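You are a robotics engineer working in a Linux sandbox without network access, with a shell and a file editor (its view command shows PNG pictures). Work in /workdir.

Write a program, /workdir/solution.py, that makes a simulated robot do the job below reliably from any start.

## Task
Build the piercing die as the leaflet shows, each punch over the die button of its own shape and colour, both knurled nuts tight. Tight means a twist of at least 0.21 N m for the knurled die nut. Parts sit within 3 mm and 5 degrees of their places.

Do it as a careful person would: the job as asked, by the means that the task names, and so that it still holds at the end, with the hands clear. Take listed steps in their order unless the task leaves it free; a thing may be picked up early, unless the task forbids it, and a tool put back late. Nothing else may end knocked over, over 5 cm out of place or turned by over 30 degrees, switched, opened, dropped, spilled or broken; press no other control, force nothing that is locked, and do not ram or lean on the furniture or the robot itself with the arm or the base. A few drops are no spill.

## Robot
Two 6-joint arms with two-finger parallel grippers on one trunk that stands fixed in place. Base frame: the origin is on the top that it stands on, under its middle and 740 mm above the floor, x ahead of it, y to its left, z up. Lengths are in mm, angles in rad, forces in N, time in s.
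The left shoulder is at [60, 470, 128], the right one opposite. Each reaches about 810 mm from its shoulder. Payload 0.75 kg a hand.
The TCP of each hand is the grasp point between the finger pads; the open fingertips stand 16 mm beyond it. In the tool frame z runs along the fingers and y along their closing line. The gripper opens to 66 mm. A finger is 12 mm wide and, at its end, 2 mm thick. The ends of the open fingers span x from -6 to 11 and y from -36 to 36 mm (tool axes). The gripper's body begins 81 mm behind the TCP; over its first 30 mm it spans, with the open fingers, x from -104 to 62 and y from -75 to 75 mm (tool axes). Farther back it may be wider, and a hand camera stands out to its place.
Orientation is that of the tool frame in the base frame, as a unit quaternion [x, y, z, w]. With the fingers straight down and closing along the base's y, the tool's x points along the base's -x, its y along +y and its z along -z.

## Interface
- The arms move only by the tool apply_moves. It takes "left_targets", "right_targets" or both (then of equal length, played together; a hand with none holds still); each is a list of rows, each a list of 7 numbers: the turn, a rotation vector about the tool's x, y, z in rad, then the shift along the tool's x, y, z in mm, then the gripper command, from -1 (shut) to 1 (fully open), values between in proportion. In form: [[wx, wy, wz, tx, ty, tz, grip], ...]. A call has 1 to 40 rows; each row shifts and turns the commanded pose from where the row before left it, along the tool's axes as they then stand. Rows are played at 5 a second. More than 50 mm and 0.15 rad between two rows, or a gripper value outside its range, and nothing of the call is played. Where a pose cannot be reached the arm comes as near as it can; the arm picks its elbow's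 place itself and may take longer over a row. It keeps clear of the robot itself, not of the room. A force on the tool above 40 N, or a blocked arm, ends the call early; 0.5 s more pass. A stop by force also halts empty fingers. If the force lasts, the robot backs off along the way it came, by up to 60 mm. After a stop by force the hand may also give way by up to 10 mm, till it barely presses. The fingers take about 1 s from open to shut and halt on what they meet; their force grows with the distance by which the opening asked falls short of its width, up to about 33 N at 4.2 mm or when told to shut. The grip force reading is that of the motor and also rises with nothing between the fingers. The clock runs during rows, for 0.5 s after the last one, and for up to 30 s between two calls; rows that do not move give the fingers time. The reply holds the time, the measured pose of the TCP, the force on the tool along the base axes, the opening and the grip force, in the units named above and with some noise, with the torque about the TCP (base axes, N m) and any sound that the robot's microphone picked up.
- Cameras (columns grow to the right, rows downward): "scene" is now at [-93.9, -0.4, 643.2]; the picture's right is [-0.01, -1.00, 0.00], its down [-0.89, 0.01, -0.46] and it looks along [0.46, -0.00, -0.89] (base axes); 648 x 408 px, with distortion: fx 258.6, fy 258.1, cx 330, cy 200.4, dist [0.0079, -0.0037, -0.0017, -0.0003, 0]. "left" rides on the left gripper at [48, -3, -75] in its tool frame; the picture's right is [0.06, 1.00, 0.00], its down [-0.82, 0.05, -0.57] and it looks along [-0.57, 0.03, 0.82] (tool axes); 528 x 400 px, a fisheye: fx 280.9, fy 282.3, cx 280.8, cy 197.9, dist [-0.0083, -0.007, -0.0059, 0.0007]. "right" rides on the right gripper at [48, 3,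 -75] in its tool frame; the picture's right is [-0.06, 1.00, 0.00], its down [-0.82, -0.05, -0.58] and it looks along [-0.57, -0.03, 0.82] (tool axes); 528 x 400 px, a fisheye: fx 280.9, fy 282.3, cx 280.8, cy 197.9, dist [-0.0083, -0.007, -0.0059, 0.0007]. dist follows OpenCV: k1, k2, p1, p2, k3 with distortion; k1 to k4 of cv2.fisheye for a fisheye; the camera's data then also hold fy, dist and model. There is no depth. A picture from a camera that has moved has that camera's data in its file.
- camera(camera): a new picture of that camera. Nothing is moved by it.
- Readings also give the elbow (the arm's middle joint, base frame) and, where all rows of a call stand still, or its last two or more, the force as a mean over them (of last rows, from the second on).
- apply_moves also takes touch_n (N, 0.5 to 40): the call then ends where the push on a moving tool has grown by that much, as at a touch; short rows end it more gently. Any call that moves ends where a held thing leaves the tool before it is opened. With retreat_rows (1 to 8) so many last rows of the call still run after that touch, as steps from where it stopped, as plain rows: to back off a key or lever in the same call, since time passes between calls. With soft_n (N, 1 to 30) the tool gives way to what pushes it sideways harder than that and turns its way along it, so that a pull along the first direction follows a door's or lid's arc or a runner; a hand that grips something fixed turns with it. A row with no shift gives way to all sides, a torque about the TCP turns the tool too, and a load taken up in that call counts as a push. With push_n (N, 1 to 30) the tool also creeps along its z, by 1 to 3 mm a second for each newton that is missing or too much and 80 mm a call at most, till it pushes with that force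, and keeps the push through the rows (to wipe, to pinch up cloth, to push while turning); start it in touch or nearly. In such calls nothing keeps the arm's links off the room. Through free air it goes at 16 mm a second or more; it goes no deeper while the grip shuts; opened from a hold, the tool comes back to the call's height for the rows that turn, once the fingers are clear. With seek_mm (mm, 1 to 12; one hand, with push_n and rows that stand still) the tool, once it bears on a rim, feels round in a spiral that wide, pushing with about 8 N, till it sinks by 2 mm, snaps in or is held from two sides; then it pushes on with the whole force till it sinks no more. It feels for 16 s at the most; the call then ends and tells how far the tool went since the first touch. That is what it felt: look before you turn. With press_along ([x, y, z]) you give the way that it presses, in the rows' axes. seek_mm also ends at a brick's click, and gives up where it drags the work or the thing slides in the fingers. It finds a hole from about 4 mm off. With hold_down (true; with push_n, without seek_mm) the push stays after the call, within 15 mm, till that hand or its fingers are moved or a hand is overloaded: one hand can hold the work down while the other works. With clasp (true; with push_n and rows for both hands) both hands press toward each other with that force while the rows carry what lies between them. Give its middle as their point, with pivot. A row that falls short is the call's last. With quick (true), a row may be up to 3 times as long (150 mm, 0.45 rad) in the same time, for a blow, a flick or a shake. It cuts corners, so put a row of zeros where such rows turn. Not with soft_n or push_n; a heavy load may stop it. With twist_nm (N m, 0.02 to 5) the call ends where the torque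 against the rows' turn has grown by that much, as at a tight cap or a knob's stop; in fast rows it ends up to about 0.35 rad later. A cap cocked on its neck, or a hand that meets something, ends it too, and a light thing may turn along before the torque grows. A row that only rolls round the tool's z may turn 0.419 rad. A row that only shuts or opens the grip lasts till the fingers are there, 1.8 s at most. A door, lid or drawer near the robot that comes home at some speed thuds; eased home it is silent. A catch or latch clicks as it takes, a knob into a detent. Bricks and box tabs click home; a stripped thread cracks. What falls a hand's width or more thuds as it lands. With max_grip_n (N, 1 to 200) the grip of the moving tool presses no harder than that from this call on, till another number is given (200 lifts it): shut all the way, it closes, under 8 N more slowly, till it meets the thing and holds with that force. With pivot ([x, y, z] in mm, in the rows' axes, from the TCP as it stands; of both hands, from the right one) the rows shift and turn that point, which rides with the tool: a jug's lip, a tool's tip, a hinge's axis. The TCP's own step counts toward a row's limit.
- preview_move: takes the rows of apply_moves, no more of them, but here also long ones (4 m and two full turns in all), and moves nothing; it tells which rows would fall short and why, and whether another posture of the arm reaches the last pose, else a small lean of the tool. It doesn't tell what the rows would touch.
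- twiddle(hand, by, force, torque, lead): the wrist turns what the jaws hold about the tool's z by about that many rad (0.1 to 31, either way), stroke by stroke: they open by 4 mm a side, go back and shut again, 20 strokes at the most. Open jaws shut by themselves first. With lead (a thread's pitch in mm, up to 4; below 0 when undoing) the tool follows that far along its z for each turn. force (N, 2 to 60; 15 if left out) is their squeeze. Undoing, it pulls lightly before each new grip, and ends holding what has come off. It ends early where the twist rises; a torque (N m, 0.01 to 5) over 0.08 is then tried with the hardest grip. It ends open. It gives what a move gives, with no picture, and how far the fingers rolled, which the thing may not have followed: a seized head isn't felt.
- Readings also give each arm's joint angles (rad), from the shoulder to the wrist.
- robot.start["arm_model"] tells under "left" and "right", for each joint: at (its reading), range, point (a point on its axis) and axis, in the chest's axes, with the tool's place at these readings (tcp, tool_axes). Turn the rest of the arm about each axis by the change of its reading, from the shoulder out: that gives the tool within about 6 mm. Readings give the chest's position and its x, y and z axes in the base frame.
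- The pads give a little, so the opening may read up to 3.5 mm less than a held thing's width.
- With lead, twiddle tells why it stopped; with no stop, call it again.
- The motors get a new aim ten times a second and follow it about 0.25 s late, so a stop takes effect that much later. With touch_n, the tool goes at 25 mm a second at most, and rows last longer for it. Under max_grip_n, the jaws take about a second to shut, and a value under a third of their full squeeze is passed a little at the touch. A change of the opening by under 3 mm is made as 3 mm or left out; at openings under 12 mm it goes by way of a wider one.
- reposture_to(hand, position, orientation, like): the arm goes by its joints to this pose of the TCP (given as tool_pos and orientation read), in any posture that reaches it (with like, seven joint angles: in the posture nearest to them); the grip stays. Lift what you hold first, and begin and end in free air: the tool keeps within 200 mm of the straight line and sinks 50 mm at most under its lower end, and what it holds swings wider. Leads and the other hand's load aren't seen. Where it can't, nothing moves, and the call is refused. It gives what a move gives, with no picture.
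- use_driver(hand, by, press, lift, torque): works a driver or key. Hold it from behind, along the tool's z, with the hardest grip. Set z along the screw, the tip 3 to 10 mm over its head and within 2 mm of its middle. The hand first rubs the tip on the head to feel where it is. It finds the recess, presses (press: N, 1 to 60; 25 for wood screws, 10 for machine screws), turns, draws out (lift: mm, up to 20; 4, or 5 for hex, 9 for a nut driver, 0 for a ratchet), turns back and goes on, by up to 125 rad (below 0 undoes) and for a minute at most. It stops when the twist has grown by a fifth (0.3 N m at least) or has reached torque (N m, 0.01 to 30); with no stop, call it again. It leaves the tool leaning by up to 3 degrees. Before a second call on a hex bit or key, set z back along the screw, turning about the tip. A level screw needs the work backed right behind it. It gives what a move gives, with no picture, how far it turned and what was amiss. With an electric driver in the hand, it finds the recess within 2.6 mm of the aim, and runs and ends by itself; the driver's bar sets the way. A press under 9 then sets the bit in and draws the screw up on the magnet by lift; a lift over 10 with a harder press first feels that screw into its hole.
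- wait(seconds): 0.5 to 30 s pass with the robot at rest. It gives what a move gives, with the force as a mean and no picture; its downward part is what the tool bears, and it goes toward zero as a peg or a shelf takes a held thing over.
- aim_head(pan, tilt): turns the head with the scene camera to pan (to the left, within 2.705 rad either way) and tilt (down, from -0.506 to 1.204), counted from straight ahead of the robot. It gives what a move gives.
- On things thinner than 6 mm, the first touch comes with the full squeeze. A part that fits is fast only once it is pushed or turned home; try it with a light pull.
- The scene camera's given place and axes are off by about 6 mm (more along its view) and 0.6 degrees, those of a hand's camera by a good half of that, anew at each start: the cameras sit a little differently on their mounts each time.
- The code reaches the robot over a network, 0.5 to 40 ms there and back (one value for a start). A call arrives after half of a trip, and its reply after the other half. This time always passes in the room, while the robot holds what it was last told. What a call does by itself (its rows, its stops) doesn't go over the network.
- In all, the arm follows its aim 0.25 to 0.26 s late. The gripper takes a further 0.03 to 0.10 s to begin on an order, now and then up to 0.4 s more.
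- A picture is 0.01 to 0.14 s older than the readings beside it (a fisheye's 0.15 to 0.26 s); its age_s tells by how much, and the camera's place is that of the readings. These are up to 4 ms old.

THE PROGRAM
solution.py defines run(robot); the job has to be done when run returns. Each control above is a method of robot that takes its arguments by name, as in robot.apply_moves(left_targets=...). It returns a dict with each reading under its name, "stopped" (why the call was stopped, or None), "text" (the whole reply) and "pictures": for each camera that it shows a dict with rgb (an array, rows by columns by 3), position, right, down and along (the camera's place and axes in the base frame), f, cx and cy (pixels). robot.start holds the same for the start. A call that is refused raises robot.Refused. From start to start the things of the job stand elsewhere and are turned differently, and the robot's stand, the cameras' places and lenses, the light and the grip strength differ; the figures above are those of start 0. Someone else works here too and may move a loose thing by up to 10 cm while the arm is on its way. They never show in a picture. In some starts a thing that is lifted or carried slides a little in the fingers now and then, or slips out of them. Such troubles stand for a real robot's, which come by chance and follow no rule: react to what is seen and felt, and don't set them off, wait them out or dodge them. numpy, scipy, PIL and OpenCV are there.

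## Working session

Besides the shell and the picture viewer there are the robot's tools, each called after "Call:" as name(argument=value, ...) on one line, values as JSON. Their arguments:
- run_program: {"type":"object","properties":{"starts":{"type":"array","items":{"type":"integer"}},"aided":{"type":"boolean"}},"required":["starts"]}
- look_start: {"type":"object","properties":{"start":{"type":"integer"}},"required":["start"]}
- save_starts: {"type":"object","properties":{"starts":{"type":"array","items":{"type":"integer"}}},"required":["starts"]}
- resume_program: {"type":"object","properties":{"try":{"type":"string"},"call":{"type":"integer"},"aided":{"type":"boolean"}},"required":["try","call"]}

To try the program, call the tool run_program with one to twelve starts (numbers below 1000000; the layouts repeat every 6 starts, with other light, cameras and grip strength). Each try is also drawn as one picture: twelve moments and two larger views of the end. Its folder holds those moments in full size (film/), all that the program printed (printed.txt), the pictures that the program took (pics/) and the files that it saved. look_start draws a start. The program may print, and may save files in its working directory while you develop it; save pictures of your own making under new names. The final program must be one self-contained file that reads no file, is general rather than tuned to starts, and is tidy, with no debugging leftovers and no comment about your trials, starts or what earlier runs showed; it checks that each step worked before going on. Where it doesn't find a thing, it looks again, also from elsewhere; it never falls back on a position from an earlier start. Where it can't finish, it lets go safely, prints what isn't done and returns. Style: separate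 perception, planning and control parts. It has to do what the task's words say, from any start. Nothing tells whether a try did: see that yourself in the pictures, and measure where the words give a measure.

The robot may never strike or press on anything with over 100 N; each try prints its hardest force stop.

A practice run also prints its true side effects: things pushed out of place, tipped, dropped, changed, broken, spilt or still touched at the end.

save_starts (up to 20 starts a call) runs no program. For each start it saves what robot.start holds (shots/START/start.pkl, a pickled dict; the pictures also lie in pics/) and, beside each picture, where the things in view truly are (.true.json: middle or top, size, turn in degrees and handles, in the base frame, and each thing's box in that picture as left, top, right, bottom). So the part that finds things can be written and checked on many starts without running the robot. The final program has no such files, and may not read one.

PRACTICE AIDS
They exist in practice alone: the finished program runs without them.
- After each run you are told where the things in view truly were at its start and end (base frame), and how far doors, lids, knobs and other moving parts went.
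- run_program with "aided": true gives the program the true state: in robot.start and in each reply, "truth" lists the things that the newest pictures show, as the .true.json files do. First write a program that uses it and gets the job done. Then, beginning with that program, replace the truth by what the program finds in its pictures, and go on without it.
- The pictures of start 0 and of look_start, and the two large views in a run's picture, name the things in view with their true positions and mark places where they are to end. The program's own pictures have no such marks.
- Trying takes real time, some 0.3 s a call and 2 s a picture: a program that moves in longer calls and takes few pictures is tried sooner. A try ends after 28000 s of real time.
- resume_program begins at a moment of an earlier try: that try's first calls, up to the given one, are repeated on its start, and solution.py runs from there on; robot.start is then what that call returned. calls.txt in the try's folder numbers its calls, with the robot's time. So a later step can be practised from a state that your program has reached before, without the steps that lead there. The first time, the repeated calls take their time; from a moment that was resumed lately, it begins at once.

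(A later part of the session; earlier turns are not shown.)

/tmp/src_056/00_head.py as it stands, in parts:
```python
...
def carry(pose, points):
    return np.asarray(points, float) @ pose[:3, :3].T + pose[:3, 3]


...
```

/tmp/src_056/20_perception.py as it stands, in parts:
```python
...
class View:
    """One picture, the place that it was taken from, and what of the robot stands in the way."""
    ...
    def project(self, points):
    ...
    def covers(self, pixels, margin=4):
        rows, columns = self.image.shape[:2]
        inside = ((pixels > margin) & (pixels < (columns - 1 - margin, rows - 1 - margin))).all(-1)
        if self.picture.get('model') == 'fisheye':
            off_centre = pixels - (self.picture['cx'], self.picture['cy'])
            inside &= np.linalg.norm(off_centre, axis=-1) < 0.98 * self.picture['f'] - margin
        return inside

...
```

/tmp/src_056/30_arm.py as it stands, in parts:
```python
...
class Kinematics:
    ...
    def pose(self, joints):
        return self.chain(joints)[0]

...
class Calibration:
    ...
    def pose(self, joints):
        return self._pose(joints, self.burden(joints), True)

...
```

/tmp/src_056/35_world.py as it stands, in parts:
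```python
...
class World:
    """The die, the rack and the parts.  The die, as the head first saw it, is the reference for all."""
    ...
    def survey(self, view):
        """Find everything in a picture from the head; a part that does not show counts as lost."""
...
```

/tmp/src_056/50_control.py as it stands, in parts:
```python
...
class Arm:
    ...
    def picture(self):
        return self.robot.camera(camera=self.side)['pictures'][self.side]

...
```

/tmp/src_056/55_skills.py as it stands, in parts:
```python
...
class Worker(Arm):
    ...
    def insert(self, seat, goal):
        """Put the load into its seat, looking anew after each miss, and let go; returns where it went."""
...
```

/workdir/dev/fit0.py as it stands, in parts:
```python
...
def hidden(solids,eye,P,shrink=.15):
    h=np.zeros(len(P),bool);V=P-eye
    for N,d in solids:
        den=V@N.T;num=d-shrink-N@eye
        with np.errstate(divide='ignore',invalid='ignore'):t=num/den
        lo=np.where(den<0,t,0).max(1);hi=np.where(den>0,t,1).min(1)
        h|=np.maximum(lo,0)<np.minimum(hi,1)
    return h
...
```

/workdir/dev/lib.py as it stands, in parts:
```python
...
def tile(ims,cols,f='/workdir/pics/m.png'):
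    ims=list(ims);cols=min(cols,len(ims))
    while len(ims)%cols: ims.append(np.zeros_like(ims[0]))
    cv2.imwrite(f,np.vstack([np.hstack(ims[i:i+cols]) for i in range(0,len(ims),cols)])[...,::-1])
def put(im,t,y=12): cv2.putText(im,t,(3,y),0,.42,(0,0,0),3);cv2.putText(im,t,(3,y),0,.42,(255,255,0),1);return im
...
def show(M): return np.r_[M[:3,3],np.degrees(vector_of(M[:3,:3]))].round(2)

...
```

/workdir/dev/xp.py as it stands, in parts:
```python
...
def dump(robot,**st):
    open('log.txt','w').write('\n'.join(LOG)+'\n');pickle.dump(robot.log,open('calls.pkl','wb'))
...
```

```bash
cd /workdir; cat src/10_shapes.py | sed -n 1,260p
```

```text
# ============================================================== part models

BASE_TOP, BLOCK_TOP, PIN_TOP = 22.0, 35.0, 50.0
STATION_X = {'round': -34.0, 'diamond': 0.0, 'cross': 34.0}
PILLAR_X, STUD_X, PIN_X, PIN_Y = 85.0, 58.0, 58.0, -10.0
BEVEL = 0.6
TIP_X, TIP_Z = 3.4, 16.0


def rectangle(length, width, corner=0.0, x=0.0, y=0.0):
    a, b = length / 2, width / 2
    half = [(a, corner - b), (a, b - corner), (a - corner, b), (corner - a, b)] if corner \
        else [(a, -b), (a, b)]
    return np.vstack([half, -np.array(half)]) + (x, y)


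def polygon(diameter, sides, x=0.0, y=0.0, phase=0.0):
    angles = phase + np.arange(sides) * 2 * np.pi / sides
    return np.c_[np.cos(angles), np.sin(angles)] * diameter / 2 + (x, y)


def cross(span, arm, x=0.0):
    a, b = span / 2, arm / 2
    half = [(a, -b), (a, b), (b, b), (b, a), (-b, a), (-b, b)]
    return np.vstack([half, -np.array(half)]) + (x, 0)


Solid = namedtuple('Solid', 'normals offsets centre radius corners')
Edges = namedtuple('Edges', 'points tangents rises labels')


def convex(corners):
    """The convex solid that has these corners."""
    corners = np.asarray(corners, float)
    planes = np.unique(np.round(ConvexHull(corners).equations, 5) + 0.0, axis=0)
    centre = (corners.min(0) + corners.max(0)) / 2
    return Solid(planes[:, :3], -planes[:, 3], centre, np.linalg.norm(corners - centre, axis=1).max(), corners)


class Shape:
    """The visible edges of a thing, true to within its roughness, and the convex solids that it fills."""

    def __init__(self, spacing=1.5, most_per_line=200, roughness=0.0):
        self.spacing, self.most_per_line, self.roughness = spacing, most_per_line, roughness
        self.pieces, self.rods, self.solids = [], [], []

    def _add(self, points, tangents, rise, label):
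        count = len(points)
        self.pieces.append(Edges(points, tangents, np.full(count, float(rise)), np.full(count, label)))

    def line(self, start, end, rise=0.0, label='edge'):
        """A straight edge; rise is the height of a parallel edge that may be taken for it."""
        start, end = np.array(start, float), np.array(end, float)
        length = np.linalg.norm(end - start)
        count = int(np.clip((length - 2) / self.spacing, 1, self.most_per_line))
        along = (1 + (length - 2) * (np.arange(count) + 0.5) / count) / length
        self._add(start + along[:, None] * (end - start),
                  np.tile((end - start) / length, (count, 1)), rise, label)

    def outline(self, corners, z, rise=0.0, label='edge'):
        for start, end in zip(corners, np.roll(corners, -1, 0)):
            self.line((*start, z), (*end, z), rise, label)

    def rim(self, diameter, z, x=0.0, y=0.0, rise=0.0, label='edge'):
        count = max(12, int(np.pi * diameter / self.spacing))
        ring = polygon(2, count)
        self._add(np.c_[ring * diameter / 2 + (x, y), np.full(count, z)],
                  np.c_[-ring[:, 1], ring[:, 0], np.zeros(count)], rise, label)

    def fill(self, corners, low, high):
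        self.hull([(*corner, z) for corner in corners for z in (low, high)])

    def hull(self, corners):
        self.solids.append(convex(corners))

    def block(self, corners, low, high, uprights=True, label='edge'):
        self.outline(corners, high, label=label)
        self.outline(corners, low, high - low, label)
        self.fill(corners, low, high)
        for corner in corners if uprights else ():
            self.line((*corner, low), (*corner, high), label=label)

    def plate(self, length, width, corner, height):
        """A slab with cut corners and a bevel round its top."""
        top = rectangle(length - 2 * BEVEL, width - 2 * BEVEL, corner)
        self.outline(top, height)
        self.outline(rectangle(length, width, corner), 1.5, height)
        self.fill(top, 0, height - BEVEL)

    def rod(self, diameter, low, high, x=0.0, y=0.0, top=None, foot=None, label='edge'):
        """A cylinder; top and foot are the diameters of its end faces, 0 if they don't show."""
        top, foot = (diameter if end is None else end for end in (top, foot))
        if top:
            self.rim(top, high, x, y, label=label)
        if foot:
            self.rim(foot, low, x, y, high - low, label)
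        self.rods.append((x, y, diameter / 2, low, high, label))
        self.fill(polygon(diameter, 16, x, y), low, high)

    def station(self, kind, z, x=0.0, play=0.0):
        """The opening that a punch goes through."""
        if kind == 'round':
            self.rim(14.8 + play, z, x, label=kind)
        elif kind == 'diamond':
            self.outline(polygon(18.6 + 1.4 * play, 4, x), z, label=kind)
        else:
            self.outline(cross(16.7 + play, 8.2 + play, x), z, label=kind)

    @cached_property
    def fixed_edges(self):
        return Edges(*(np.concatenate(column) for column in zip(*self.pieces)))

    def edges(self, eye):
        """All edges, with the outlines of the cylinders as they look from eye."""
        pieces = [self.fixed_edges]
        for x, y, radius, low, high, label in self.rods:
            away = max(np.hypot(eye[0] - x, eye[1] - y), 1.001 * radius)
            bearing = np.arctan2(eye[1] - y, eye[0] - x)
            heights = np.arange(low + 1.5, high - 1, self.spacing)
            count = len(heights)
            for angle in bearing + np.arccos(radius / away) * np.array([-1, 1]):
                foot = (x + radius * np.cos(angle), y + radius * np.sin(angle))
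                pieces.append(Edges(np.c_[np.tile(foot, (count, 1)), heights], np.tile(UP, (count, 1)),
                                    np.zeros(count), np.full(count, label)))
        return Edges(*(np.concatenate(column) for column in zip(*pieces)))

    @cached_property
    def corners(self):
        return np.vstack([solid.corners for solid in self.solids])

    @cached_property
    def bounds(self):
        return self.corners.min(0), self.corners.max(0)

    @property
    def middle(self):
        return np.mean(self.bounds, 0)

    @property
    def height(self):
        return self.bounds[1][2]

    @property
    def core(self):
        """Points along the shape's longest way through."""
        size = np.ptp(self.corners, axis=0)
        return self.middle + np.outer(np.linspace(-0.42, 0.42, 10), size * (size == size.max()))


def base_shape():
    shape = Shape(2.0)
    shape.plate(216.6, 96.2, 7.7, BASE_TOP)
    for x in STATION_X.values():
        shape.outline(rectangle(25.9, 25.9, x=x), BASE_TOP, label='pocket')
    for side in (-1, 1):
        shape.rim(17, BASE_TOP, side * PILLAR_X, label='bore')
        shape.block(rectangle(13.3, 41.5, x=side * 58.2), BASE_TOP, BLOCK_TOP)
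        shape.rim(5.7, PIN_TOP - 0.4, side * PIN_X, PIN_Y, label='pin')
        shape.fill(polygon(7, 8, side * PIN_X, PIN_Y), BLOCK_TOP, PIN_TOP - 0.4)
        for y in (-35.1, 35.1):
            shape.block(polygon(12.6, 6, side * 94.2, y, np.pi / 2), BASE_TOP, BASE_TOP + 2, False, 'bolt')
    return shape


def rack_shape():
    shape = Shape(2.0)
    shape.plate(202, 39.4, 3.0, 33)
    for side in (-1, 1):
        shape.block(rectangle(16, 38, x=side * 109), 0, 4, False)
    return shape


def pillar_shape():
    shape = Shape()
    shape.rod(15.9, 1.5, 99.6, top=0)
    shape.rim(15.9, 99.6, rise=2)
    shape.rim(13.8, 101.4)
    shape.fill(polygon(13.8, 12), 0, 101.4)
    return shape


def button_shape(kind):
    shape = Shape(1.2)
    shape.block(rectangle(24.2, 24.2), 0.4, 19)
    shape.station(kind, 19, play=-0.8)
    return shape


def stripper_shape():
    shape = Shape(1.5, 36)
    shape.plate(132.3, 42, 3.7, 10)
    for kind, x in STATION_X.items():
        shape.station(kind, 9.8, x, -0.8)
    for side in (-1, 1):
        shape.rim(8.3, 9.8, side * PIN_X, PIN_Y, label='pin')
    return shape


def spring_shape():
    shape = Shape(1.2, roughness=0.4)
    shape.rod(26.6, 1.8, 43.3)
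    shape.rim(16.2, 43.3, label='bore')
    return shape


def punch_plate_shape():
    shape = Shape(1.5, 44)
    shape.plate(202.3, 40, 5.6, 12)
    for kind, x in STATION_X.items():
        shape.station(kind, 12.4, x, 0.6)
    for side in (-1, 1):
        shape.rim(16.2, 11.6, side * PILLAR_X, label='bore')
        shape.rod(7.6, 12, 46.5, side * STUD_X, top=6, foot=0, label='stud')
    return shape


def punch_shape(kind):
    shape = Shape(1.0)
    shape.rod(22, 40, 50, top=21.5)
    if kind == 'round':
        shape.rod(13, 0, 40, top=0, label='shank')
    else:
        shape.block(polygon(16.1, 4) if kind == 'diamond' else rectangle(15, 6.4), 0, 40, label='shank')
    if kind == 'cross':
        shape.block(rectangle(6.4, 15), 0, 40, label='shank')
    return shape


def shoe_shape():
    shape = Shape(1.2, 36)
    shape.plate(202.3, 40, 5.6, 12)
    for side in (-1, 1):
        shape.rim(16.2, 11.3, side * PILLAR_X, label='bore')
        shape.rim(9.2, 11.3, side * STUD_X, label='bore')
    shape.rod(18.4, 12, 31.5)
    shape.rim(16.8, 32.6)
    return shape


def nut_shape():
    shape = Shape(1.2, roughness=0.15)
    shape.rod(27.4, 7.5, 19)
    shape.rim(8.6, 19, label='bore')
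    shape.rod(18, 0, 7.5, top=0)
    return shape


def robot_shape(shoulders):
    """The head's pole and the feet of the arms."""
    shape = Shape()
    shape.fill(polygon(104, 16), 0, 40)
    shape.fill(rectangle(72, 72), 0, 80)
    shape.hull([(x, y, 0) for x in (-26, 26) for y in (-24, 24)]
               + [(x, y, 400) for x in (-120, -45) for y in (-20, 20)])
    for x, y, _ in shoulders:
        shape.fill(rectangle(204, 204, 58, x, y), 0, 22)
        shape.fill(polygon(160, 16, x, y), 0, 170)
        shape.fill(rectangle(150, 110, x=x - 125, y=y), 0, 90)
    return shape
```

```bash
cd /workdir; sed -n 260,340p src/10_shapes.py; cat dev/lib.py | head -60; grep -n "class View" -A45 src/20_perception.py | head -90; nproc
```

```text
    return shape


@lru_cache(maxsize=128)
def finger_shape(gap):
    """Both fingers in the tool's frame; the solids are a little oversize."""
    shape = Shape()
    for side in (-1, 1):
        def at(x, y, z):
            return (x + TIP_X, side * (y + gap / 2), z)
        shape.line(at(2, 0, 16), at(-5, 0, 16.4))
        shape.line(at(-5, 0, 16.4), at(-25.5, 5.6, -40))
        shape.line(at(4.9, 1.7, 16), at(12, 17.5, -20))
        shape.hull([at(x, y, 17) for x in (-6, 6) for y in (-0.5, 2.7)]
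                   + [at(x, y, -22) for x in (-20, 13.5) for y in (3.2, 19.5)]
                   + [at(x, y, -38) for x in (-26, 17) for y in (4.8, 23)])
        shape.hull([at(x, y, -38) for x in (-26, 20) for y in (4.8, 24)]
                   + [at(x, y, z) for x in (-31, 30) for y in (5.5, 27) for z in (-46, -62)])
    return shape


def toppled(degrees, height, spin=0.0):
    """The pose of a part that has fallen over, with the middle of its foot at that height."""
    return shift(z=height) @ turn(y=degrees * DEG) @ turn(z=spin * DEG)


# turns: how many equal positions a kind has about its upright axis, 0 for any.
# closings: in how many directions the jaws can close on it, 0 for any.
# width: how wide it is where the fingers take it.  tips: how high above its foot they may end, the best first.
# falls: how it may come to lie.  reversible: whether either end may be its top.
class Kind(namedtuple('Kind', 'name shape tint turns closings width tips mass falls reversible',
                      defaults=(0, (), 0, (), False))):
    @property
    def long(self):
        return self.closings == 2

    @property
    def tall(self):
        return self.tips[0] > 20

    @property
    def keyed(self):
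        """Whether it is round where it is held, yet fits only when turned the right way."""
        return bool(self.turns) and not self.closings


BASE = Kind('die base', base_shape(), 'light', 1, 0)
RACK = Kind('rack', rack_shape(), 'cream', 2, 0)
PILLAR = Kind('pillar', pillar_shape(), 'metal', 0, 0, 16, (52, 68, 84), 0.15, [toppled(90, 8)], True)
STRIPPER = Kind('stripper', stripper_shape(), 'bronze', 1, 2, 42, (2,), 0.2)
SPRING = Kind('spring', spring_shape(), 'red', 0, 0, 27, (27,), 0.05, [toppled(90, 13.5)], True)
PLATE = Kind('punch plate', punch_plate_shape(), 'light', 1, 2, 40, (2.2,), 0.3)
SHOE = Kind('top shoe', shoe_shape(), 'blue', 2, 2, 40, (2.2,), 0.3)
NUT = Kind('nut', nut_shape(), 'dark', 0, 0, 27.5, (4,), 0.04, [toppled(90, 13.8), toppled(180, 19), toppled(52, 7)])
STATION_TINTS = {'round': 'yellow', 'diamond': 'dark', 'cross': 'blue'}
PUNCH_FALLS = {'round': [toppled(84, 6.8)], 'diamond': [toppled(83, 6.1, 45)],
               'cross': [toppled(85.5, 7.9), toppled(85.5, 8.1, 45)]}
BUTTONS = {name: Kind(name + ' button', button_shape(name), tint, 4, 4, 24, (8.5,), 0.05, [toppled(90, 12)], True)
           for name, tint in STATION_TINTS.items()}
PUNCHES = {name: Kind(name + ' punch', punch_shape(name), tint, 0 if name == 'round' else 4, 0, 22, (42,), 0.05,
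                      PUNCH_FALLS[name]) for name, tint in STATION_TINTS.items()}
RACK_SOCKETS = [shift(x, 0, 5) for x in (-81, -41, 0, 41, 81)]

# place: where a part ends, in the die's frame.  entry: how far above that it first engages.
# release: how far above that it is let go, to be pressed or screwed home.  doubt: how well the place is known.
Seat = namedtuple('Seat', 'kind place entry release doubt', defaults=(0, 1))
SIDES = (-1, 1)
STEPS = [
    [Seat(PILLAR, shift(side * PILLAR_X, 0, 4), 18) for side in SIDES],
    [Seat(BUTTONS[name], shift(x, 0, 12), 10, 4) for name, x in STATION_X.items()],
    [Seat(STRIPPER, shift(0, 0, BLOCK_TOP), 15)],
    [Seat(SPRING, shift(side * PILLAR_X, 0, BASE_TOP), 83) for side in SIDES],
    [Seat(PLATE, shift(0, 0, 67), 38)],
    [Seat(PUNCHES[name], shift(x, 0, 39), 40) for name, x in STATION_X.items()],
    [Seat(SHOE, shift(0, 0, 89), 24)],
    [Seat(NUT, shift(side * STUD_X, 0, 101), 12, 9) for side in SIDES],
]

# Twists are read from the wrist's motor, so they include its own friction.
STIFF_TWIST, LEAST_TWIST, SNUG_TWIST, FIRM_TWIST = 0.3, 0.33, 0.36, 0.43
# The nuts are done up in turn, so that the shoe stays level: the one most of its way, the other until it
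"""dev helper: loads all src modules into one namespace"""
import glob as _g, pickle, sys, time
for _f in sorted(_g.glob('/workdir/src/*.py')): exec(compile(open(_f).read(),_f,'exec'))
exec(open('/workdir/dev/hooks.py').read());RESUME=STOP_AT=None
np.set_printoptions(precision=2,suppress=True,linewidth=200)
def overlay(view,bodies,s=2,others=()):
    im=cv2.resize(view.picture['rgb'],None,fx=s,fy=s,interpolation=cv2.INTER_CUBIC)
    for b in bodies:
        seen=view.edges_of(b[0],b[1],[o for o in [*bodies,*others] if o is not b])
        for u in seen.pixels: cv2.circle(im,tuple(np.round(((u+.5)*s-.5)*8).astype(int)),6,(255,0,255),-1,cv2.LINE_AA,3)
    return im
def crop(view,body,others=(),size=260,margin=12,extra=()):
    lo,hi=body[0].bounds;c=np.array([[x,y,z] for x in(lo[0],hi[0]) for y in(lo[1],hi[1]) for z in(lo[2],hi[2])])
    uv=np.clip(view.project(carry(body[1],c)),0,(527,399) if view.image.shape[1]==528 else (647,407));m=(uv.min(0)+uv.max(0))/2;r=(uv.max(0)-uv.min(0)).max()/2+margin;s=size/(2*r)
    im=cv2.warpAffine(view.picture['rgb'],np.array([[s,0,size/2-s*m[0]],[0,s,size/2-s*m[1]]]),(size,size),flags=cv2.INTER_CUBIC)
    for b,col in [(body,(255,0,255))]+[(e,(0,255,255)) for e in extra]:
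        for u in view.edges_of(b[0],b[1],[o for o in (*others,body) if o is not b and o[1] is not b[1]]).pixels: cv2.circle(im,tuple(np.round(((u-m)*s+size/2)*8).astype(int)),6,col,-1,cv2.LINE_AA,3)
    return im
def tile(ims,cols,f='/workdir/pics/m.png'):
    ims=list(ims);cols=min(cols,len(ims))
    while len(ims)%cols: ims.append(np.zeros_like(ims[0]))
    cv2.imwrite(f,np.vstack([np.hstack(ims[i:i+cols]) for i in range(0,len(ims),cols)])[...,::-1])
def put(im,t,y=12): cv2.putText(im,t,(3,y),0,.42,(0,0,0),3);cv2.putText(im,t,(3,y),0,.42,(255,255,0),1);return im
def rtool(r,h): return frame(quaternion_rotation(r[h+'_orientation']),r[h+'_tool_pos'])
def show(M): return np.r_[M[:3,3],np.degrees(vector_of(M[:3,:3]))].round(2)

def load_fit(run,k):
    d=pickle.load(open(f'/workdir/runs/{run}/dbg/{k:04d}.pkl','rb'));pic=dict(d['meta'],rgb=cv2.imdecode(d['pic'],1))
    d['view']=View(pic,d['pose'],[Body(finger_shape(g),p) for g,p in d['screens'] if g is not None]);d['others']=[Body(_KINDS[n].shape,p) for n,p in d['others'] if n];d['kind']=_KINDS[d['shape']];d['shape']=d['kind'].shape;return d
def load_job(run,n):
    import lib;return _U(open(f'/workdir/runs/{run}/ck_{n}.pkl','rb')).load()
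37:class View:
38-    """One picture, the place that it was taken from, and what of the robot stands in the way."""
39-
40-    def __init__(self, picture, pose=None, screens=()):
41-        self.picture = picture
42-        self.image = picture['rgb'].astype(np.float32)
43-        self.pose = self.stated_pose(picture) if pose is None else pose
44-        self.screens = list(screens)
45-        self._ridges = {}
46-
47-    @staticmethod
48-    def stated_pose(picture):
49-        axes = np.array([picture['right'], picture['down'], picture['along']]).T
50-        return frame(nearest_rotation(axes), picture['position'])
51-
52-    def project(self, points):
53-        x, y, z = np.moveaxis(carry(invert(self.pose), points), -1, 0)
54-        picture = self.picture
55-        k = picture.get('dist', np.zeros(5))
56-        if picture.get('model') == 'fisheye':
57-            radius = np.hypot(x, y) + 1e-9
58-            angle = np.minimum(np.arctan2(radius, z), 1.5)
59-            a2 = angle * angle
60-            scale = angle * (1 + a2 * (k[0] + a2 * (k[1] + a2 * (k[2] + a2 * k[3])))) / radius
61-            u, v = x * scale, y * scale
62-        else:
63-            x, y = (np.clip(side / np.maximum(z, 1e-3), -2.5, 2.5) for side in (x, y))
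64-            r2 = x * x + y * y
65-            scale = 1 + r2 * (k[0] + r2 * (k[1] + r2 * k[4]))
66-            u = x * scale + 2 * k[2] * x * y + k[3] * (r2 + 2 * x * x)
67-            v = y * scale + k[2] * (r2 + 2 * y * y) + 2 * k[3] * x * y
68-        return np.stack([picture['f'] * u + picture['cx'],
69-                         picture.get('fy', picture['f']) * v + picture['cy']], -1)
70-
71-    def covers(self, pixels, margin=4):
72-        rows, columns = self.image.shape[:2]
73-        inside = ((pixels > margin) & (pixels < (columns - 1 - margin, rows - 1 - margin))).all(-1)
74-        if self.picture.get('model') == 'fisheye':
75-            off_centre = pixels - (self.picture['cx'], self.picture['cy'])
76-            inside &= np.linalg.norm(off_centre, axis=-1) < 0.98 * self.picture['f'] - margin
77-        return inside
78-
79-    def shows(self, points, others=()):
80-        return self.covers(self.project(points)) & ~blocked([*self.screens, *others], self.pose[:3, 3], points)
81-
82-    def colours(self, pixels):
2
```

```bash
cd /workdir; cat > dev/v_hidden.py <<'E'
"""crops of the die from the hand pictures of a run: all in which the stations are in plain view"""
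import sys; sys.path.insert(0,'/workdir/dev')
from lib import *
import json,glob,os
def pic(f):
    d=json.load(open(f[:-4]+'.json'));d['rgb']=cv2.imread(f)[...,::-1].copy();return d
out={}
for run in sys.argv[1:]:
    w=World([np.array([60,470,128.]),np.array([60,-470,128.])])
    sc=sorted(glob.glob(f'runs/{run}/pics/*_scene.png'),key=lambda f:int(os.path.basename(f).split('_')[0]))[1]
    w.survey(View(pic(sc)))
    fs=sorted([f for f in glob.glob(f'runs/{run}/pics/*.png') if 'scene' not in f],key=lambda f:int(os.path.basename(f).split('_')[0]))
    out[run]=(w.die,fs)
    print(run,show(w.die),len(fs),os.path.basename(fs[-1]),flush=True)
pickle.dump(out,open('/tmp/hidden.pkl','wb'))
E
time python3 dev/v_hidden.py $(ls runs | grep ^056)
```

```text
056_start84 [131.97  57.84   0.     0.    -0.    90.28] 144 2127_left.png
056_start85 [143.53  45.1    0.    -0.    -0.    90.04] 151 1984_right.png
056_start86 [160.13 -12.85  -0.    -0.     0.   -90.06] 151 1914_left.png
056_start87 [159.34   5.65   0.     0.     0.   -90.37] 146 1919_left.png
056_start88 [163.72  52.17   0.     0.    -0.   -90.27] 154 2009_left.png
056_start89 [158.69 -51.52   0.     0.     0.   -89.75] 168 2271_left.png
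056_start90 [152.45  52.97   0.    -0.    -0.    89.65] 149 2101_right.png
056_start91 [145.46  48.14  -0.    -0.     0.    89.97] 145 1887_right.png
056_start92 [152.92   5.23   0.     0.    -0.   -89.83] 156 1970_left.png
056_start93 [165.91   2.06   0.     0.    -0.   -89.35] 151 2052_left.png
056_start94 [160.89  47.57   0.     0.    -0.   -89.98] 160 2022_left.png
056_start95 [152.11 -53.82   0.     0.    -0.   -89.6 ] 177 2096_left.png
real	1m10.777s
user	1m8.630s
sys	0m0.695s
```

```bash
cd /workdir; cat > dev/v_hidden2.py <<'E'
import sys; sys.path.insert(0,'/workdir/dev')
from lib import *
import json,os
def pic(f):
    d=json.load(open(f[:-4]+'.json'));d['rgb']=cv2.imread(f)[...,::-1].copy();return d
D=pickle.load(open('/tmp/hidden.pkl','rb'))
S=1.6
def warp(v,die,z,w=135,h=62):
    X,Y=np.meshgrid(np.arange(-w,w,1/S),np.arange(h,-h,-1/S))
    uv=v.project(carry(die,np.stack([X,Y,np.full_like(X,z)],-1).reshape(-1,3))).reshape(*X.shape,2).astype(np.float32)
    return cv2.remap(v.picture['rgb'],uv[...,0],uv[...,1],cv2.INTER_CUBIC),X,Y
def counts(im,m):
    h,s,v=np.moveaxis(cv2.cvtColor(im,cv2.COLOR_RGB2HSV).astype(int),-1,0)
    c=lambda q:int((q&m).sum()/S/S)
    return c((h>=5)&(h<=15)&(s>110)&(v>70)),c((h>=17)&(h<=33)&(s>70)&(v>90)),c((h>=102)&(h<=122)&(s>90)&(v>60))
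A,B=[],[]
for run,(die,fs) in D.items():
    rows=[]
    for f in fs:
        v=View(pic(f));d=np.linalg.norm(v.pose[:3,3]-carry(die,(0,0,40)))
        if d>300 or not v.covers(v.project(carry(die,np.array([[-50,0,31.],[50,0,31]]))),20).all(): continue
        im,X,Y=warp(v,die,31);im2,_,_=warp(v,die,89);m=(abs(X)<60)&(abs(Y)<32)
        rows.append((os.path.basename(f),counts(im,m),counts(im2,m),im,im2))
    k=next(i for i,r in enumerate(rows) if r[1][0]>900)
    a=max(rows[max(0,k-3):k][::-1],key=lambda r:min(r[1][1],r[1][2],250))
    ok=[r for r in rows[k:] if r[2][1]>150 and 150<r[2][2]<1100]
    b=ok[-1] if ok else rows[-1]
    A.append(put(a[3].copy(),run[4:]+' '+a[0]));B.append(put(b[4].copy(),run[4:]+' '+b[0]))
    print(run,a[:2],rows[k][:2],b[0],b[2])
tile(A,3,'/workdir/pics/hidden_buttons.png');tile(B,3,'/workdir/pics/hidden_punches.png')
E
time python3 dev/v_hidden2.py
```

```text
056_start84 ('534_right.png', (369, 256, 43)) ('572_right.png', (4172, 16, 1)) 1999_left.png (0, 0, 2744)
056_start85 ('513_right.png', (0, 0, 0)) ('594_left.png', (1539, 0, 0)) 1984_right.png (0, 0, 335)
056_start86 ('417_left.png', (0, 366, 25)) ('597_left.png', (6234, 138, 41)) 1888_left.png (0, 0, 585)
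056_start87 ('312_left.png', (0, 460, 58)) ('585_left.png', (3930, 0, 0)) 1871_left.png (0, 0, 200)
056_start88 ('628_left.png', (489, 0, 0)) ('668_left.png', (1319, 3, 0)) 1984_left.png (0, 0, 371)
056_start89 ('419_left.png', (0, 400, 21)) ('603_left.png', (4982, 66, 0)) 2173_left.png (0, 0, 1807)
056_start90 ('276_right.png', (0, 501, 8)) ('598_left.png', (1106, 93, 0)) 2101_right.png (266, 0, 231)
056_start91 ('607_left.png', (888, 0, 0)) ('610_left.png', (1176, 0, 0)) 1887_right.png (19, 0, 489)
056_start92 ('355_left.png', (0, 268, 242)) ('672_left.png', (1921, 0, 0)) 1945_left.png (0, 0, 989)
056_start93 ('370_left.png', (0, 275, 371)) ('655_left.png', (3602, 0, 0)) 966_left.png (25, 396, 284)
056_start94 ('307_left.png', (0, 348, 100)) ('744_left.png', (1333, 5, 0)) 1997_left.png (0, 0, 342)
056_start95 ('649_left.png', (0, 60, 0)) ('767_left.png', (6247, 37, 35)) 2070_left.png (0, 0, 1601)
real	0m41.226s
user	1m1.844s
sys	0m2.785s
```

```bash
cd /workdir; cat > dev/v_hidden3.py <<'E'
import sys; sys.path.insert(0,'/workdir/dev')
from lib import *
import json,os
def pic(f):
    d=json.load(open(f[:-4]+'.json'));d['rgb']=cv2.imread(f)[...,::-1].copy();return d
D=pickle.load(open('/tmp/hidden.pkl','rb'))
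run,lo,hi=sys.argv[1],int(sys.argv[2]),int(sys.argv[3])
die,fs=D[run];ims=[]
for f in fs:
    n=int(os.path.basename(f).split('_')[0])
    if lo<=n<=hi: ims.append(put(cv2.resize(pic(f)['rgb'],(185,140),interpolation=cv2.INTER_AREA),os.path.basename(f)[:-4]))
print(len(ims));tile(ims,8)
E
python3 dev/v_hidden3.py 056_start95 560 1420
```

```text
90
```

View /workdir/pics/m.png

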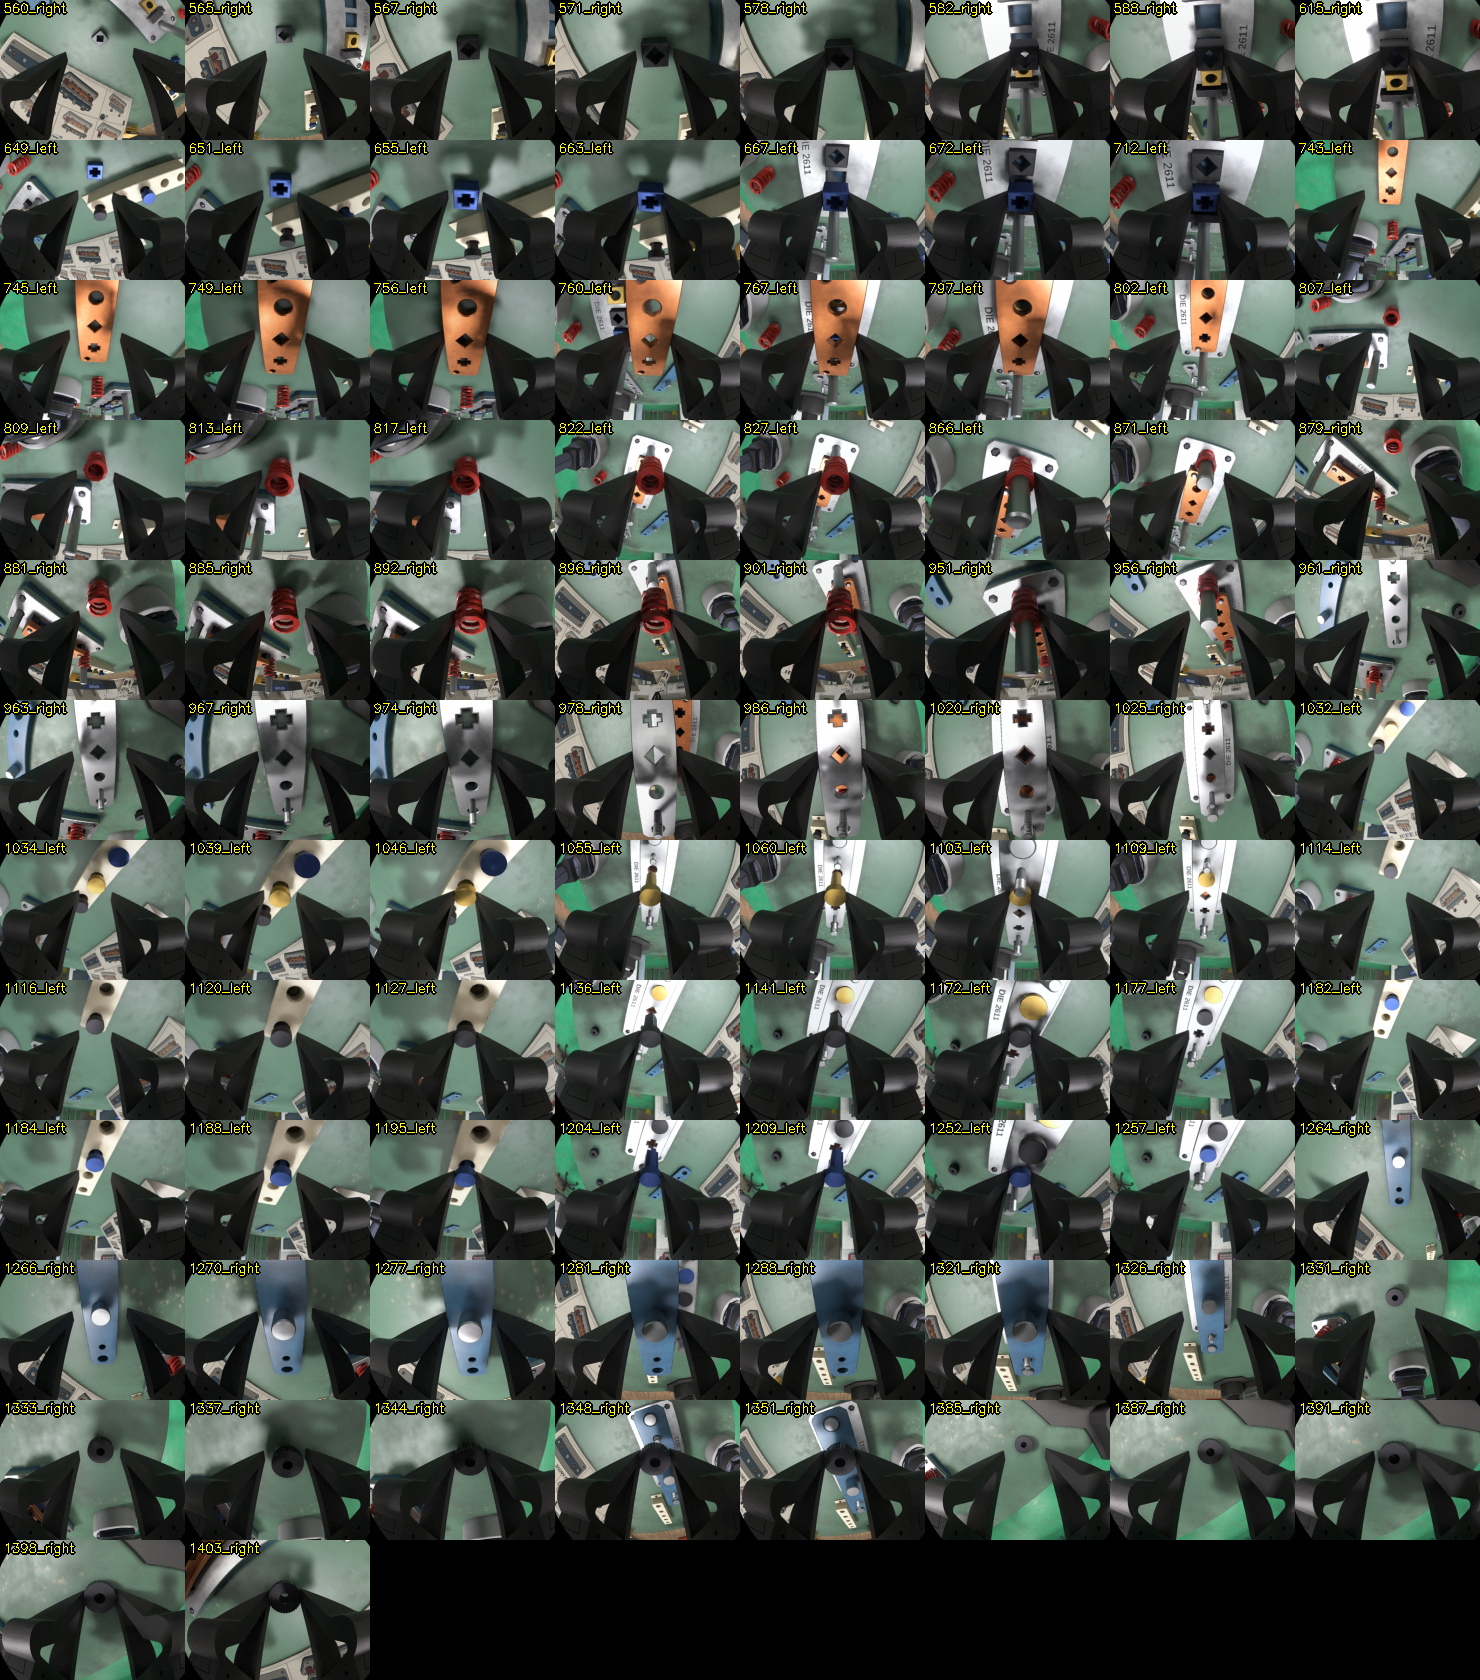

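```bash
cd /workdir; cat > dev/v_hidden4.py <<'E'
import json,os,pickle,cv2,numpy as np
D=pickle.load(open('/tmp/hidden.pkl','rb'))
num=lambda f:int(os.path.basename(f).split('_')[0])
pos=lambda f:np.array(json.load(open(f[:-4]+'.json'))['position'])
def put(im,t): cv2.putText(im,t,(3,12),0,.42,(0,0,0),3);cv2.putText(im,t,(3,12),0,.42,(0,255,255),1);return im
rows=[]
for run,(die,fs) in D.items():
    rel=[i for i in range(1,len(fs)) if 18<=num(fs[i])-num(fs[i-1]) and fs[i][-8:]==fs[i-1][-8:] and np.linalg.norm((pos(fs[i])-pos(fs[i-1]))[:2])<30
         and np.linalg.norm(pos(fs[i])[:2]-die[:2,3])<170 and pos(fs[i])[2]<pos(fs[i-1])[2]-8]
    print(run,len(rel),[(num(fs[i]),int(pos(fs[i])[2])) for i in rel])
    pick=[rel[3],rel[4],rel[5]+1,rel[9]+1,rel[10]+1,rel[11]+1]
    rows.append(np.hstack([put(cv2.resize(cv2.imread(fs[i])[:330,150:400],(125,165),interpolation=cv2.INTER_AREA),run[-2:]+':'+str(num(fs[i]))) for i in pick]+[np.full((165,10,3),255,np.uint8)]))
im=np.vstack([np.hstack(rows[i:i+2]) for i in range(0,12,2)])
cv2.imwrite('pics/m.png',(255*(im/255)**.75).astype(np.uint8))
E
python3 dev/v_hidden4.py; cat dev/x_retighten.py; cat dev/xp.py
```

```text
056_start84 13 [(154, 145), (242, 112), (318, 114), (409, 114), (486, 104), (572, 116), (647, 141), (713, 132), (789, 162), (876, 161), (959, 161), (1036, 150), (1101, 183)]
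056_start85 13 [(157, 143), (226, 111), (302, 112), (395, 103), (470, 108), (564, 117), (642, 138), (718, 135), (837, 157), (960, 160), (1043, 160), (1124, 150), (1205, 181)]
056_start86 13 [(145, 146), (228, 128), (365, 116), (446, 115), (540, 98), (622, 121), (690, 139), (767, 121), (835, 159), (922, 172), (995, 164), (1068, 164), (1133, 180)]
056_start87 13 [(158, 145), (241, 123), (312, 112), (410, 113), (491, 113), (575, 125), (656, 136), (740, 118), (815, 161), (881, 169), (946, 168), (1017, 161), (1081, 170)]
056_start88 13 [(160, 143), (229, 148), (308, 118), (395, 124), (491, 117), (595, 129), (668, 137), (753, 134), (828, 138), (951, 173), (1035, 173), (1101, 173), (1178, 160)]
056_start89 13 [(163, 149), (247, 131), (323, 120), (419, 117), (511, 112), (603, 127), (671, 141), (737, 135), (821, 158), (903, 166), (989, 168), (1066, 154), (1143, 177)]
056_start90 13 [(156, 145), (242, 114), (315, 114), (398, 115), (492, 106), (586, 117), (660, 141), (745, 134), (825, 161), (983, 161), (1063, 161), (1151, 150), (1220, 182)]
056_start91 13 [(143, 144), (222, 126), (294, 114), (381, 105), (479, 105), (577, 117), (660, 136), (738, 137), (828, 167), (909, 161), (999, 161), (1078, 150), (1143, 179)]
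056_start92 13 [(160, 147), (287, 141), (377, 116), (468, 116), (568, 99), (662, 127), (736, 139), (816, 123), (889, 151), (961, 172), (1027, 171), (1101, 163), (1175, 171)]
056_start93 13 [(228, 146), (304, 124), (370, 114), (460, 113), (554, 114), (645, 125), (727, 137), (804, 115), (886, 149), (966, 169), (1041, 169), (1200, 161), (1276, 170)]
056_start94 13 [(159, 141), (236, 148), (307, 116), (397, 124), (534, 118), (665, 129), (744, 140), (826, 133), (892, 150), (963, 173), (1083, 172), (1152, 173), (1221, 172)]
056_start95 13 [(148, 150), (236, 129), (312, 120), (615, 113), (712, 109), (797, 122), (866, 141), (951, 116), (1020, 168), (1103, 165), (1172, 167), (1252, 154), (1321, 178)]
def _run(robot):
    job=Job(robot)
    try:
        job.prepare();job.build()
        nuts=[t for t in job.world.things if t.kind is NUT]
        first=min(nuts,key=lambda t:t.when)
        trace('RECHECK');job.tighten(first)
    except Setback as s:
        print('Giving up',s);job.get_clear()
    job.finish()
_t=Job.tighten
def _tt(self,nut):
    nut.when=_SPY[0].n;_t(self,nut)
Job.tighten=_tt
"""experiment helpers"""
from lib import *
import os

class Spy:
    def __init__(s,robot): s._r=robot;s.start=robot.start;s.Refused=robot.Refused;s.log=[];s.n=0
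    def __getattr__(s,k):
        f=getattr(s._r,k)
        def g(**a):
            r=f(**a);s.n+=1;s.log.append((k,a,{x:y for x,y in r.items() if x!='pictures'}));return r
        return g
LOG=[]
def log(*a): LOG.append(' '.join(str(x) for x in a))
def dump(robot,**st):
    open('log.txt','w').write('\n'.join(LOG)+'\n');pickle.dump(robot.log,open('calls.pkl','wb'))
def checkpoint(robot,name,obj):
    sv=[(a,a.robot) for a in obj['arms'].values()]
    for a,_ in sv:a.robot=None
    pickle.dump(obj,open(f'ck_{name}.pkl','wb'))
    for a,r in sv:a.robot=r
    log('CHECKPOINT',name,robot.n);print('CHECKPOINT',name,robot.n)
def restore(robot,f):
    o=pickle.load(open(f,'rb'))
    for a in o['arms'].values():a.robot=robot
    return o
def state(a,tag,target=None,point=(0,0,16)):
    e='' if target is None else f'err {carry(a.pose,point)-carry(target,point)} {np.degrees(vector_of(a.pose[:3,:3]@target[:3,:3].T))}'
    log(a.robot.n,tag,e,'lead',((a.aim-a.joints)*1e3).round(1),'F',a.reply[a.side+'_force'],'gap',a.gap,a.reply['stopped'] or '')
def look_pose(point,dist,yaw,lean):
    R=planar(0,0,yaw)@DOWN@turn(y=lean);d=R[:3,:3]@np.array([-np.sin(.3),0,np.cos(.3)])
    return shift(*(np.array(point)-d*dist-R[:3,:3]@(48,0,-75)))@R
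def sight(a,die,others=(),v=None):
    v=v or a.view();tool=a.pose;f=locate(v,BASE.shape,die,a.calibration.doubt(a.joints,die),others)
    if f.quality>.5:a.calibration.learn(a.joints,die@invert(f.pose)@tool,die,f.information)
    log('sight',round(f.quality,2),f.count,show(invert(die)@f.pose));return View(v.picture,a.pose@a.mount,[Body(v.screens[0].shape,a.pose)])
def startup(a,die,s):
    a.calibration=Calibration(a.kinematics,die);c=die[:3,3]+(0,0,22);pics=[]
    for i,(off,d,yaw,lean) in enumerate((((0,0),210,-45,0),((0,0),170,0,0),((0,30),170,-90,0),((0,40),170,-90,-15),((0,0),170,-135,0),((0,0),170,-45,15),((0,-20),165,-90,0))):
        T=look_pose(c+(off[0],s*off[1],0),d,s*yaw*DEG,lean*DEG);a.move(T)
        if i==0:
            for g in(40,20,66): a.grip(g,6);pics.append((a.picture(),a.gap))
            m=find_mount(pics,a.mount);log('mount',(m-a.mount)[:3,3]);a.mount=m
        sight(a,die);a.calibration.new_visit()
```

View /workdir/pics/m.png

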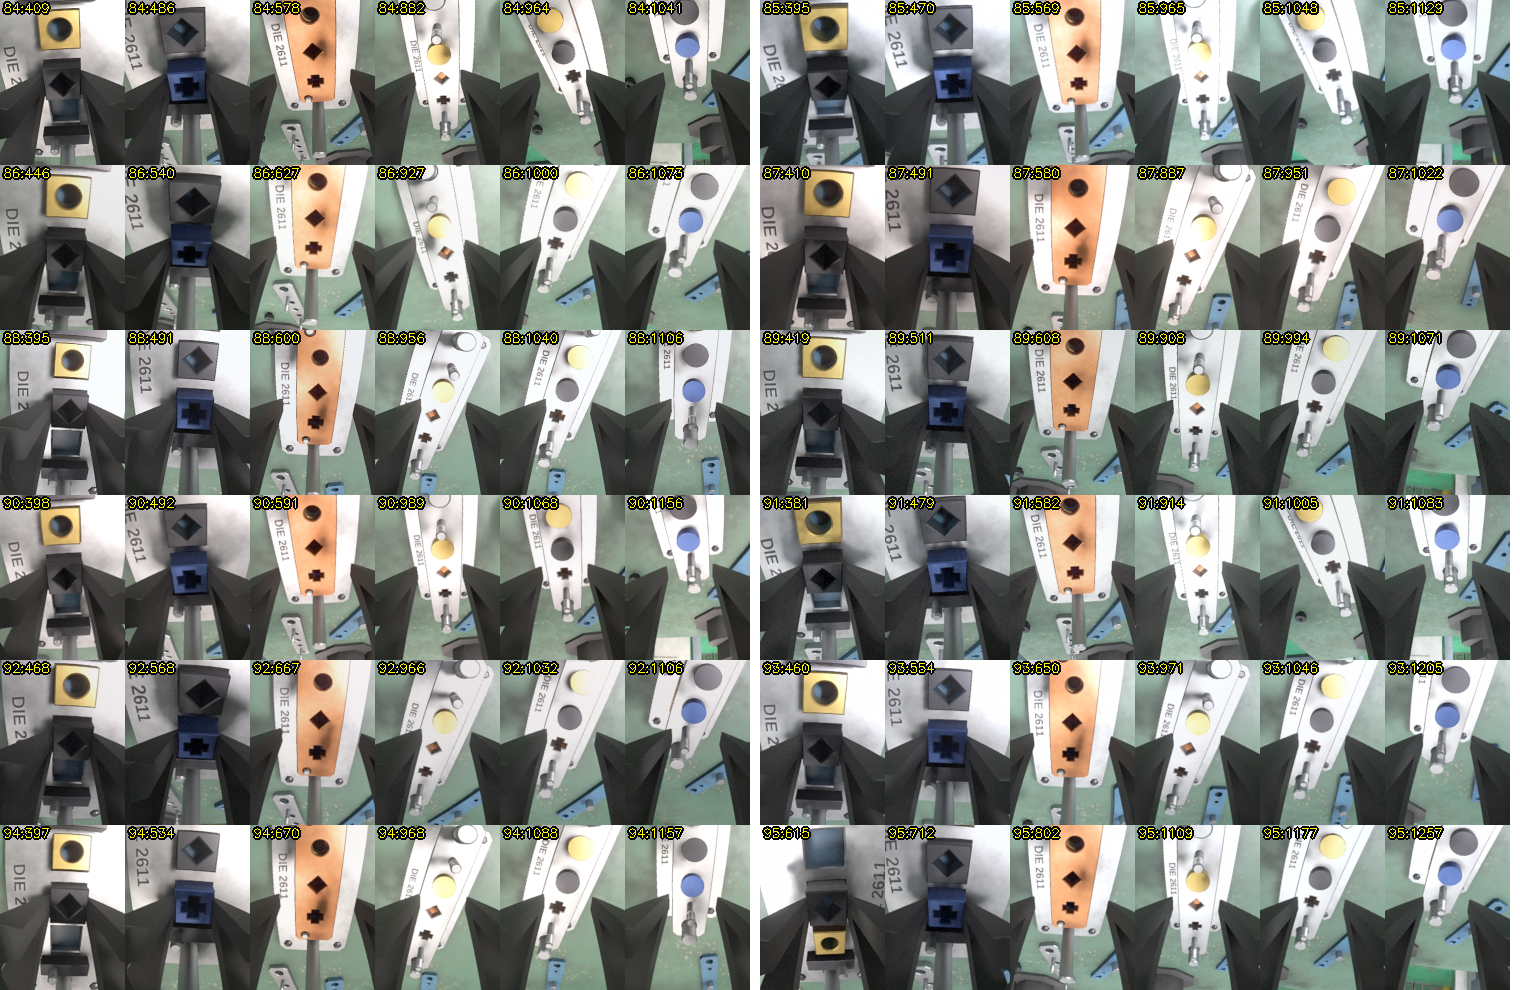

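```bash
cd /workdir; cat dev/x_probe_nuts.py; sed -n 336,350p src/10_shapes.py; grep -n "def " src/55_skills.py; grep -l "PROBE\|RECHECK" runs/*/solution.py runs/*/printed.txt runs/*/log.txt 2>/dev/null | tail
```

```text
def run(robot):
    spy=_SPY[0]=Spy(robot)
    try:
        spy.start=_pk.load(open(f'/workdir/shots/{START}/start.pkl','rb'))
        job=Job(spy);w=job.world
        for a in job.arms.values(): a._read(robot.start)
        for a in job.arms.values(): a.rebase(a._eased());a.grip(50);a.grip(OPEN_GAP)
        w.survey(View(spy.start['pictures']['scene']))
        def seat_all():
            for t,s in zip(w.things,_SEATS): t.seat,t.lost,t.pose=s,False,w.die@s.place
        seat_all()
        for side in job.arms:
            for k in range(4):
                try: job.use(side);break
                except Setback as e: trace('SETBACK use',e)
            try: job.use(side).get_bearings()
            except Setback as e: trace('SETBACK bearings',e,job.arms[side].kinematics.stretch(job.arms[side].pose),show(job.arms[side].pose))
            seat_all()
        for nut in w.things[-2:]:
            a=job.hand_over(nut,nut.seat)
            nut.pose=w.play(a.look_round(),nut.seat)@w.die@nut.seat.place
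            trace('ALL',[(t['name'],t['centre'],t['foot_top_z'],t['yaw'],t['tilt']) for t in spy.truth])
            a.grip(grip_opening(NUT));a.settle(a.round_nut(nut,24),TIPS,(1.2,1.2,4,.02,.02,.03),2);a.move(a.round_nut(nut,2),6)
            first=a.rolled-a.roll_room(-1)
            trace_nut(a,'before',True)
            a.grip_nut(nut,first);a.sink(TIPS,a.height(TIPS)-2,3)
            trace_nut(a,'gripped',True)
            for k in range(30):
                a.roll(0.03,TIPS);trace_nut(a,'probe',True)
                if a.twist>0.45: break
            a.let_go();a.withdraw()
        job.use(None)
    except Exception: print(_tb.format_exc()[-600:])
]

# Twists are read from the wrist's motor, so they include its own friction.
STIFF_TWIST, LEAST_TWIST, SNUG_TWIST, FIRM_TWIST = 0.3, 0.33, 0.36, 0.43
# The nuts are done up in turn, so that the shoe stays level: the one most of its way, the other until it
# bears and back a little, then both hard.  run: how far a nut is turned at most.  ease: how far back again.
Tightening = namedtuple('Tightening', 'seat twist run ease', defaults=(FIRM_TWIST, 90, 0))
FIRST_NUT, SECOND_NUT = STEPS[-1]
TIGHTENINGS = [Tightening(FIRST_NUT, SNUG_TWIST, 27, 3.5), Tightening(SECOND_NUT, SNUG_TWIST, ease=3.5),
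               Tightening(FIRST_NUT), Tightening(SECOND_NUT), Tightening(FIRST_NUT)]
17:    def __init__(self, robot, side):
25:    def outline(self, swing=0.0):
32:    def reach(self, target):
44:    def travel(self, target):
48:    def park(self):
53:    def withdraw(self):
60:    def peer_at(self, point, reach, yaw, lean=0):
67:    def get_bearings(self):
83:    def measure_mount(self):
90:    def look_round(self):
96:    def look_at(self, thing):
102:    def look_over(self, thing, hold, height):
115:    def foot(self):
119:    def bearing(self, pose):
123:    def planner(self):
126:    def close_on(self, thing):
134:    def take(self, thing, hold):
151:    def draw_out(self, more):
159:    def let_go(self):
166:    def set_down(self, goal):
179:    def drag(self, thing, hold, way):
189:    def get_clear(self):
211:    def grasp_serves(self, seat, goal):
220:    def take_aim(self, seat, goal):
230:    def approach(self, seat, goal):
243:    def poise(self, seat, goal, aim):
256:    def land(self, seat, aim):
266:    def sink_in(self, seat, aim):
272:    def jiggle(self, kind, radius):
276:    def feel_for(self, seat, aim, radii):
284:    def lower(self, seat, aim):
301:    def catch_thread(self):
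310:    def insert(self, seat, goal):
324:    def press_down(self, goal):
343:    def press_home(self, goal):
346:    def straddle(self, nut):
352:    def stay_astride(self, nut):
359:    def grip_nut(self, nut, rolled):
372:    def round_nut(self, nut, rise=0.0):
375:    def wind(self, end, wanted, twists):
397:    def tighten(self, nut, twist, run, ease):
runs/020_start6/solution.py
runs/020_start8/solution.py
runs/020_start8/log.txt
```

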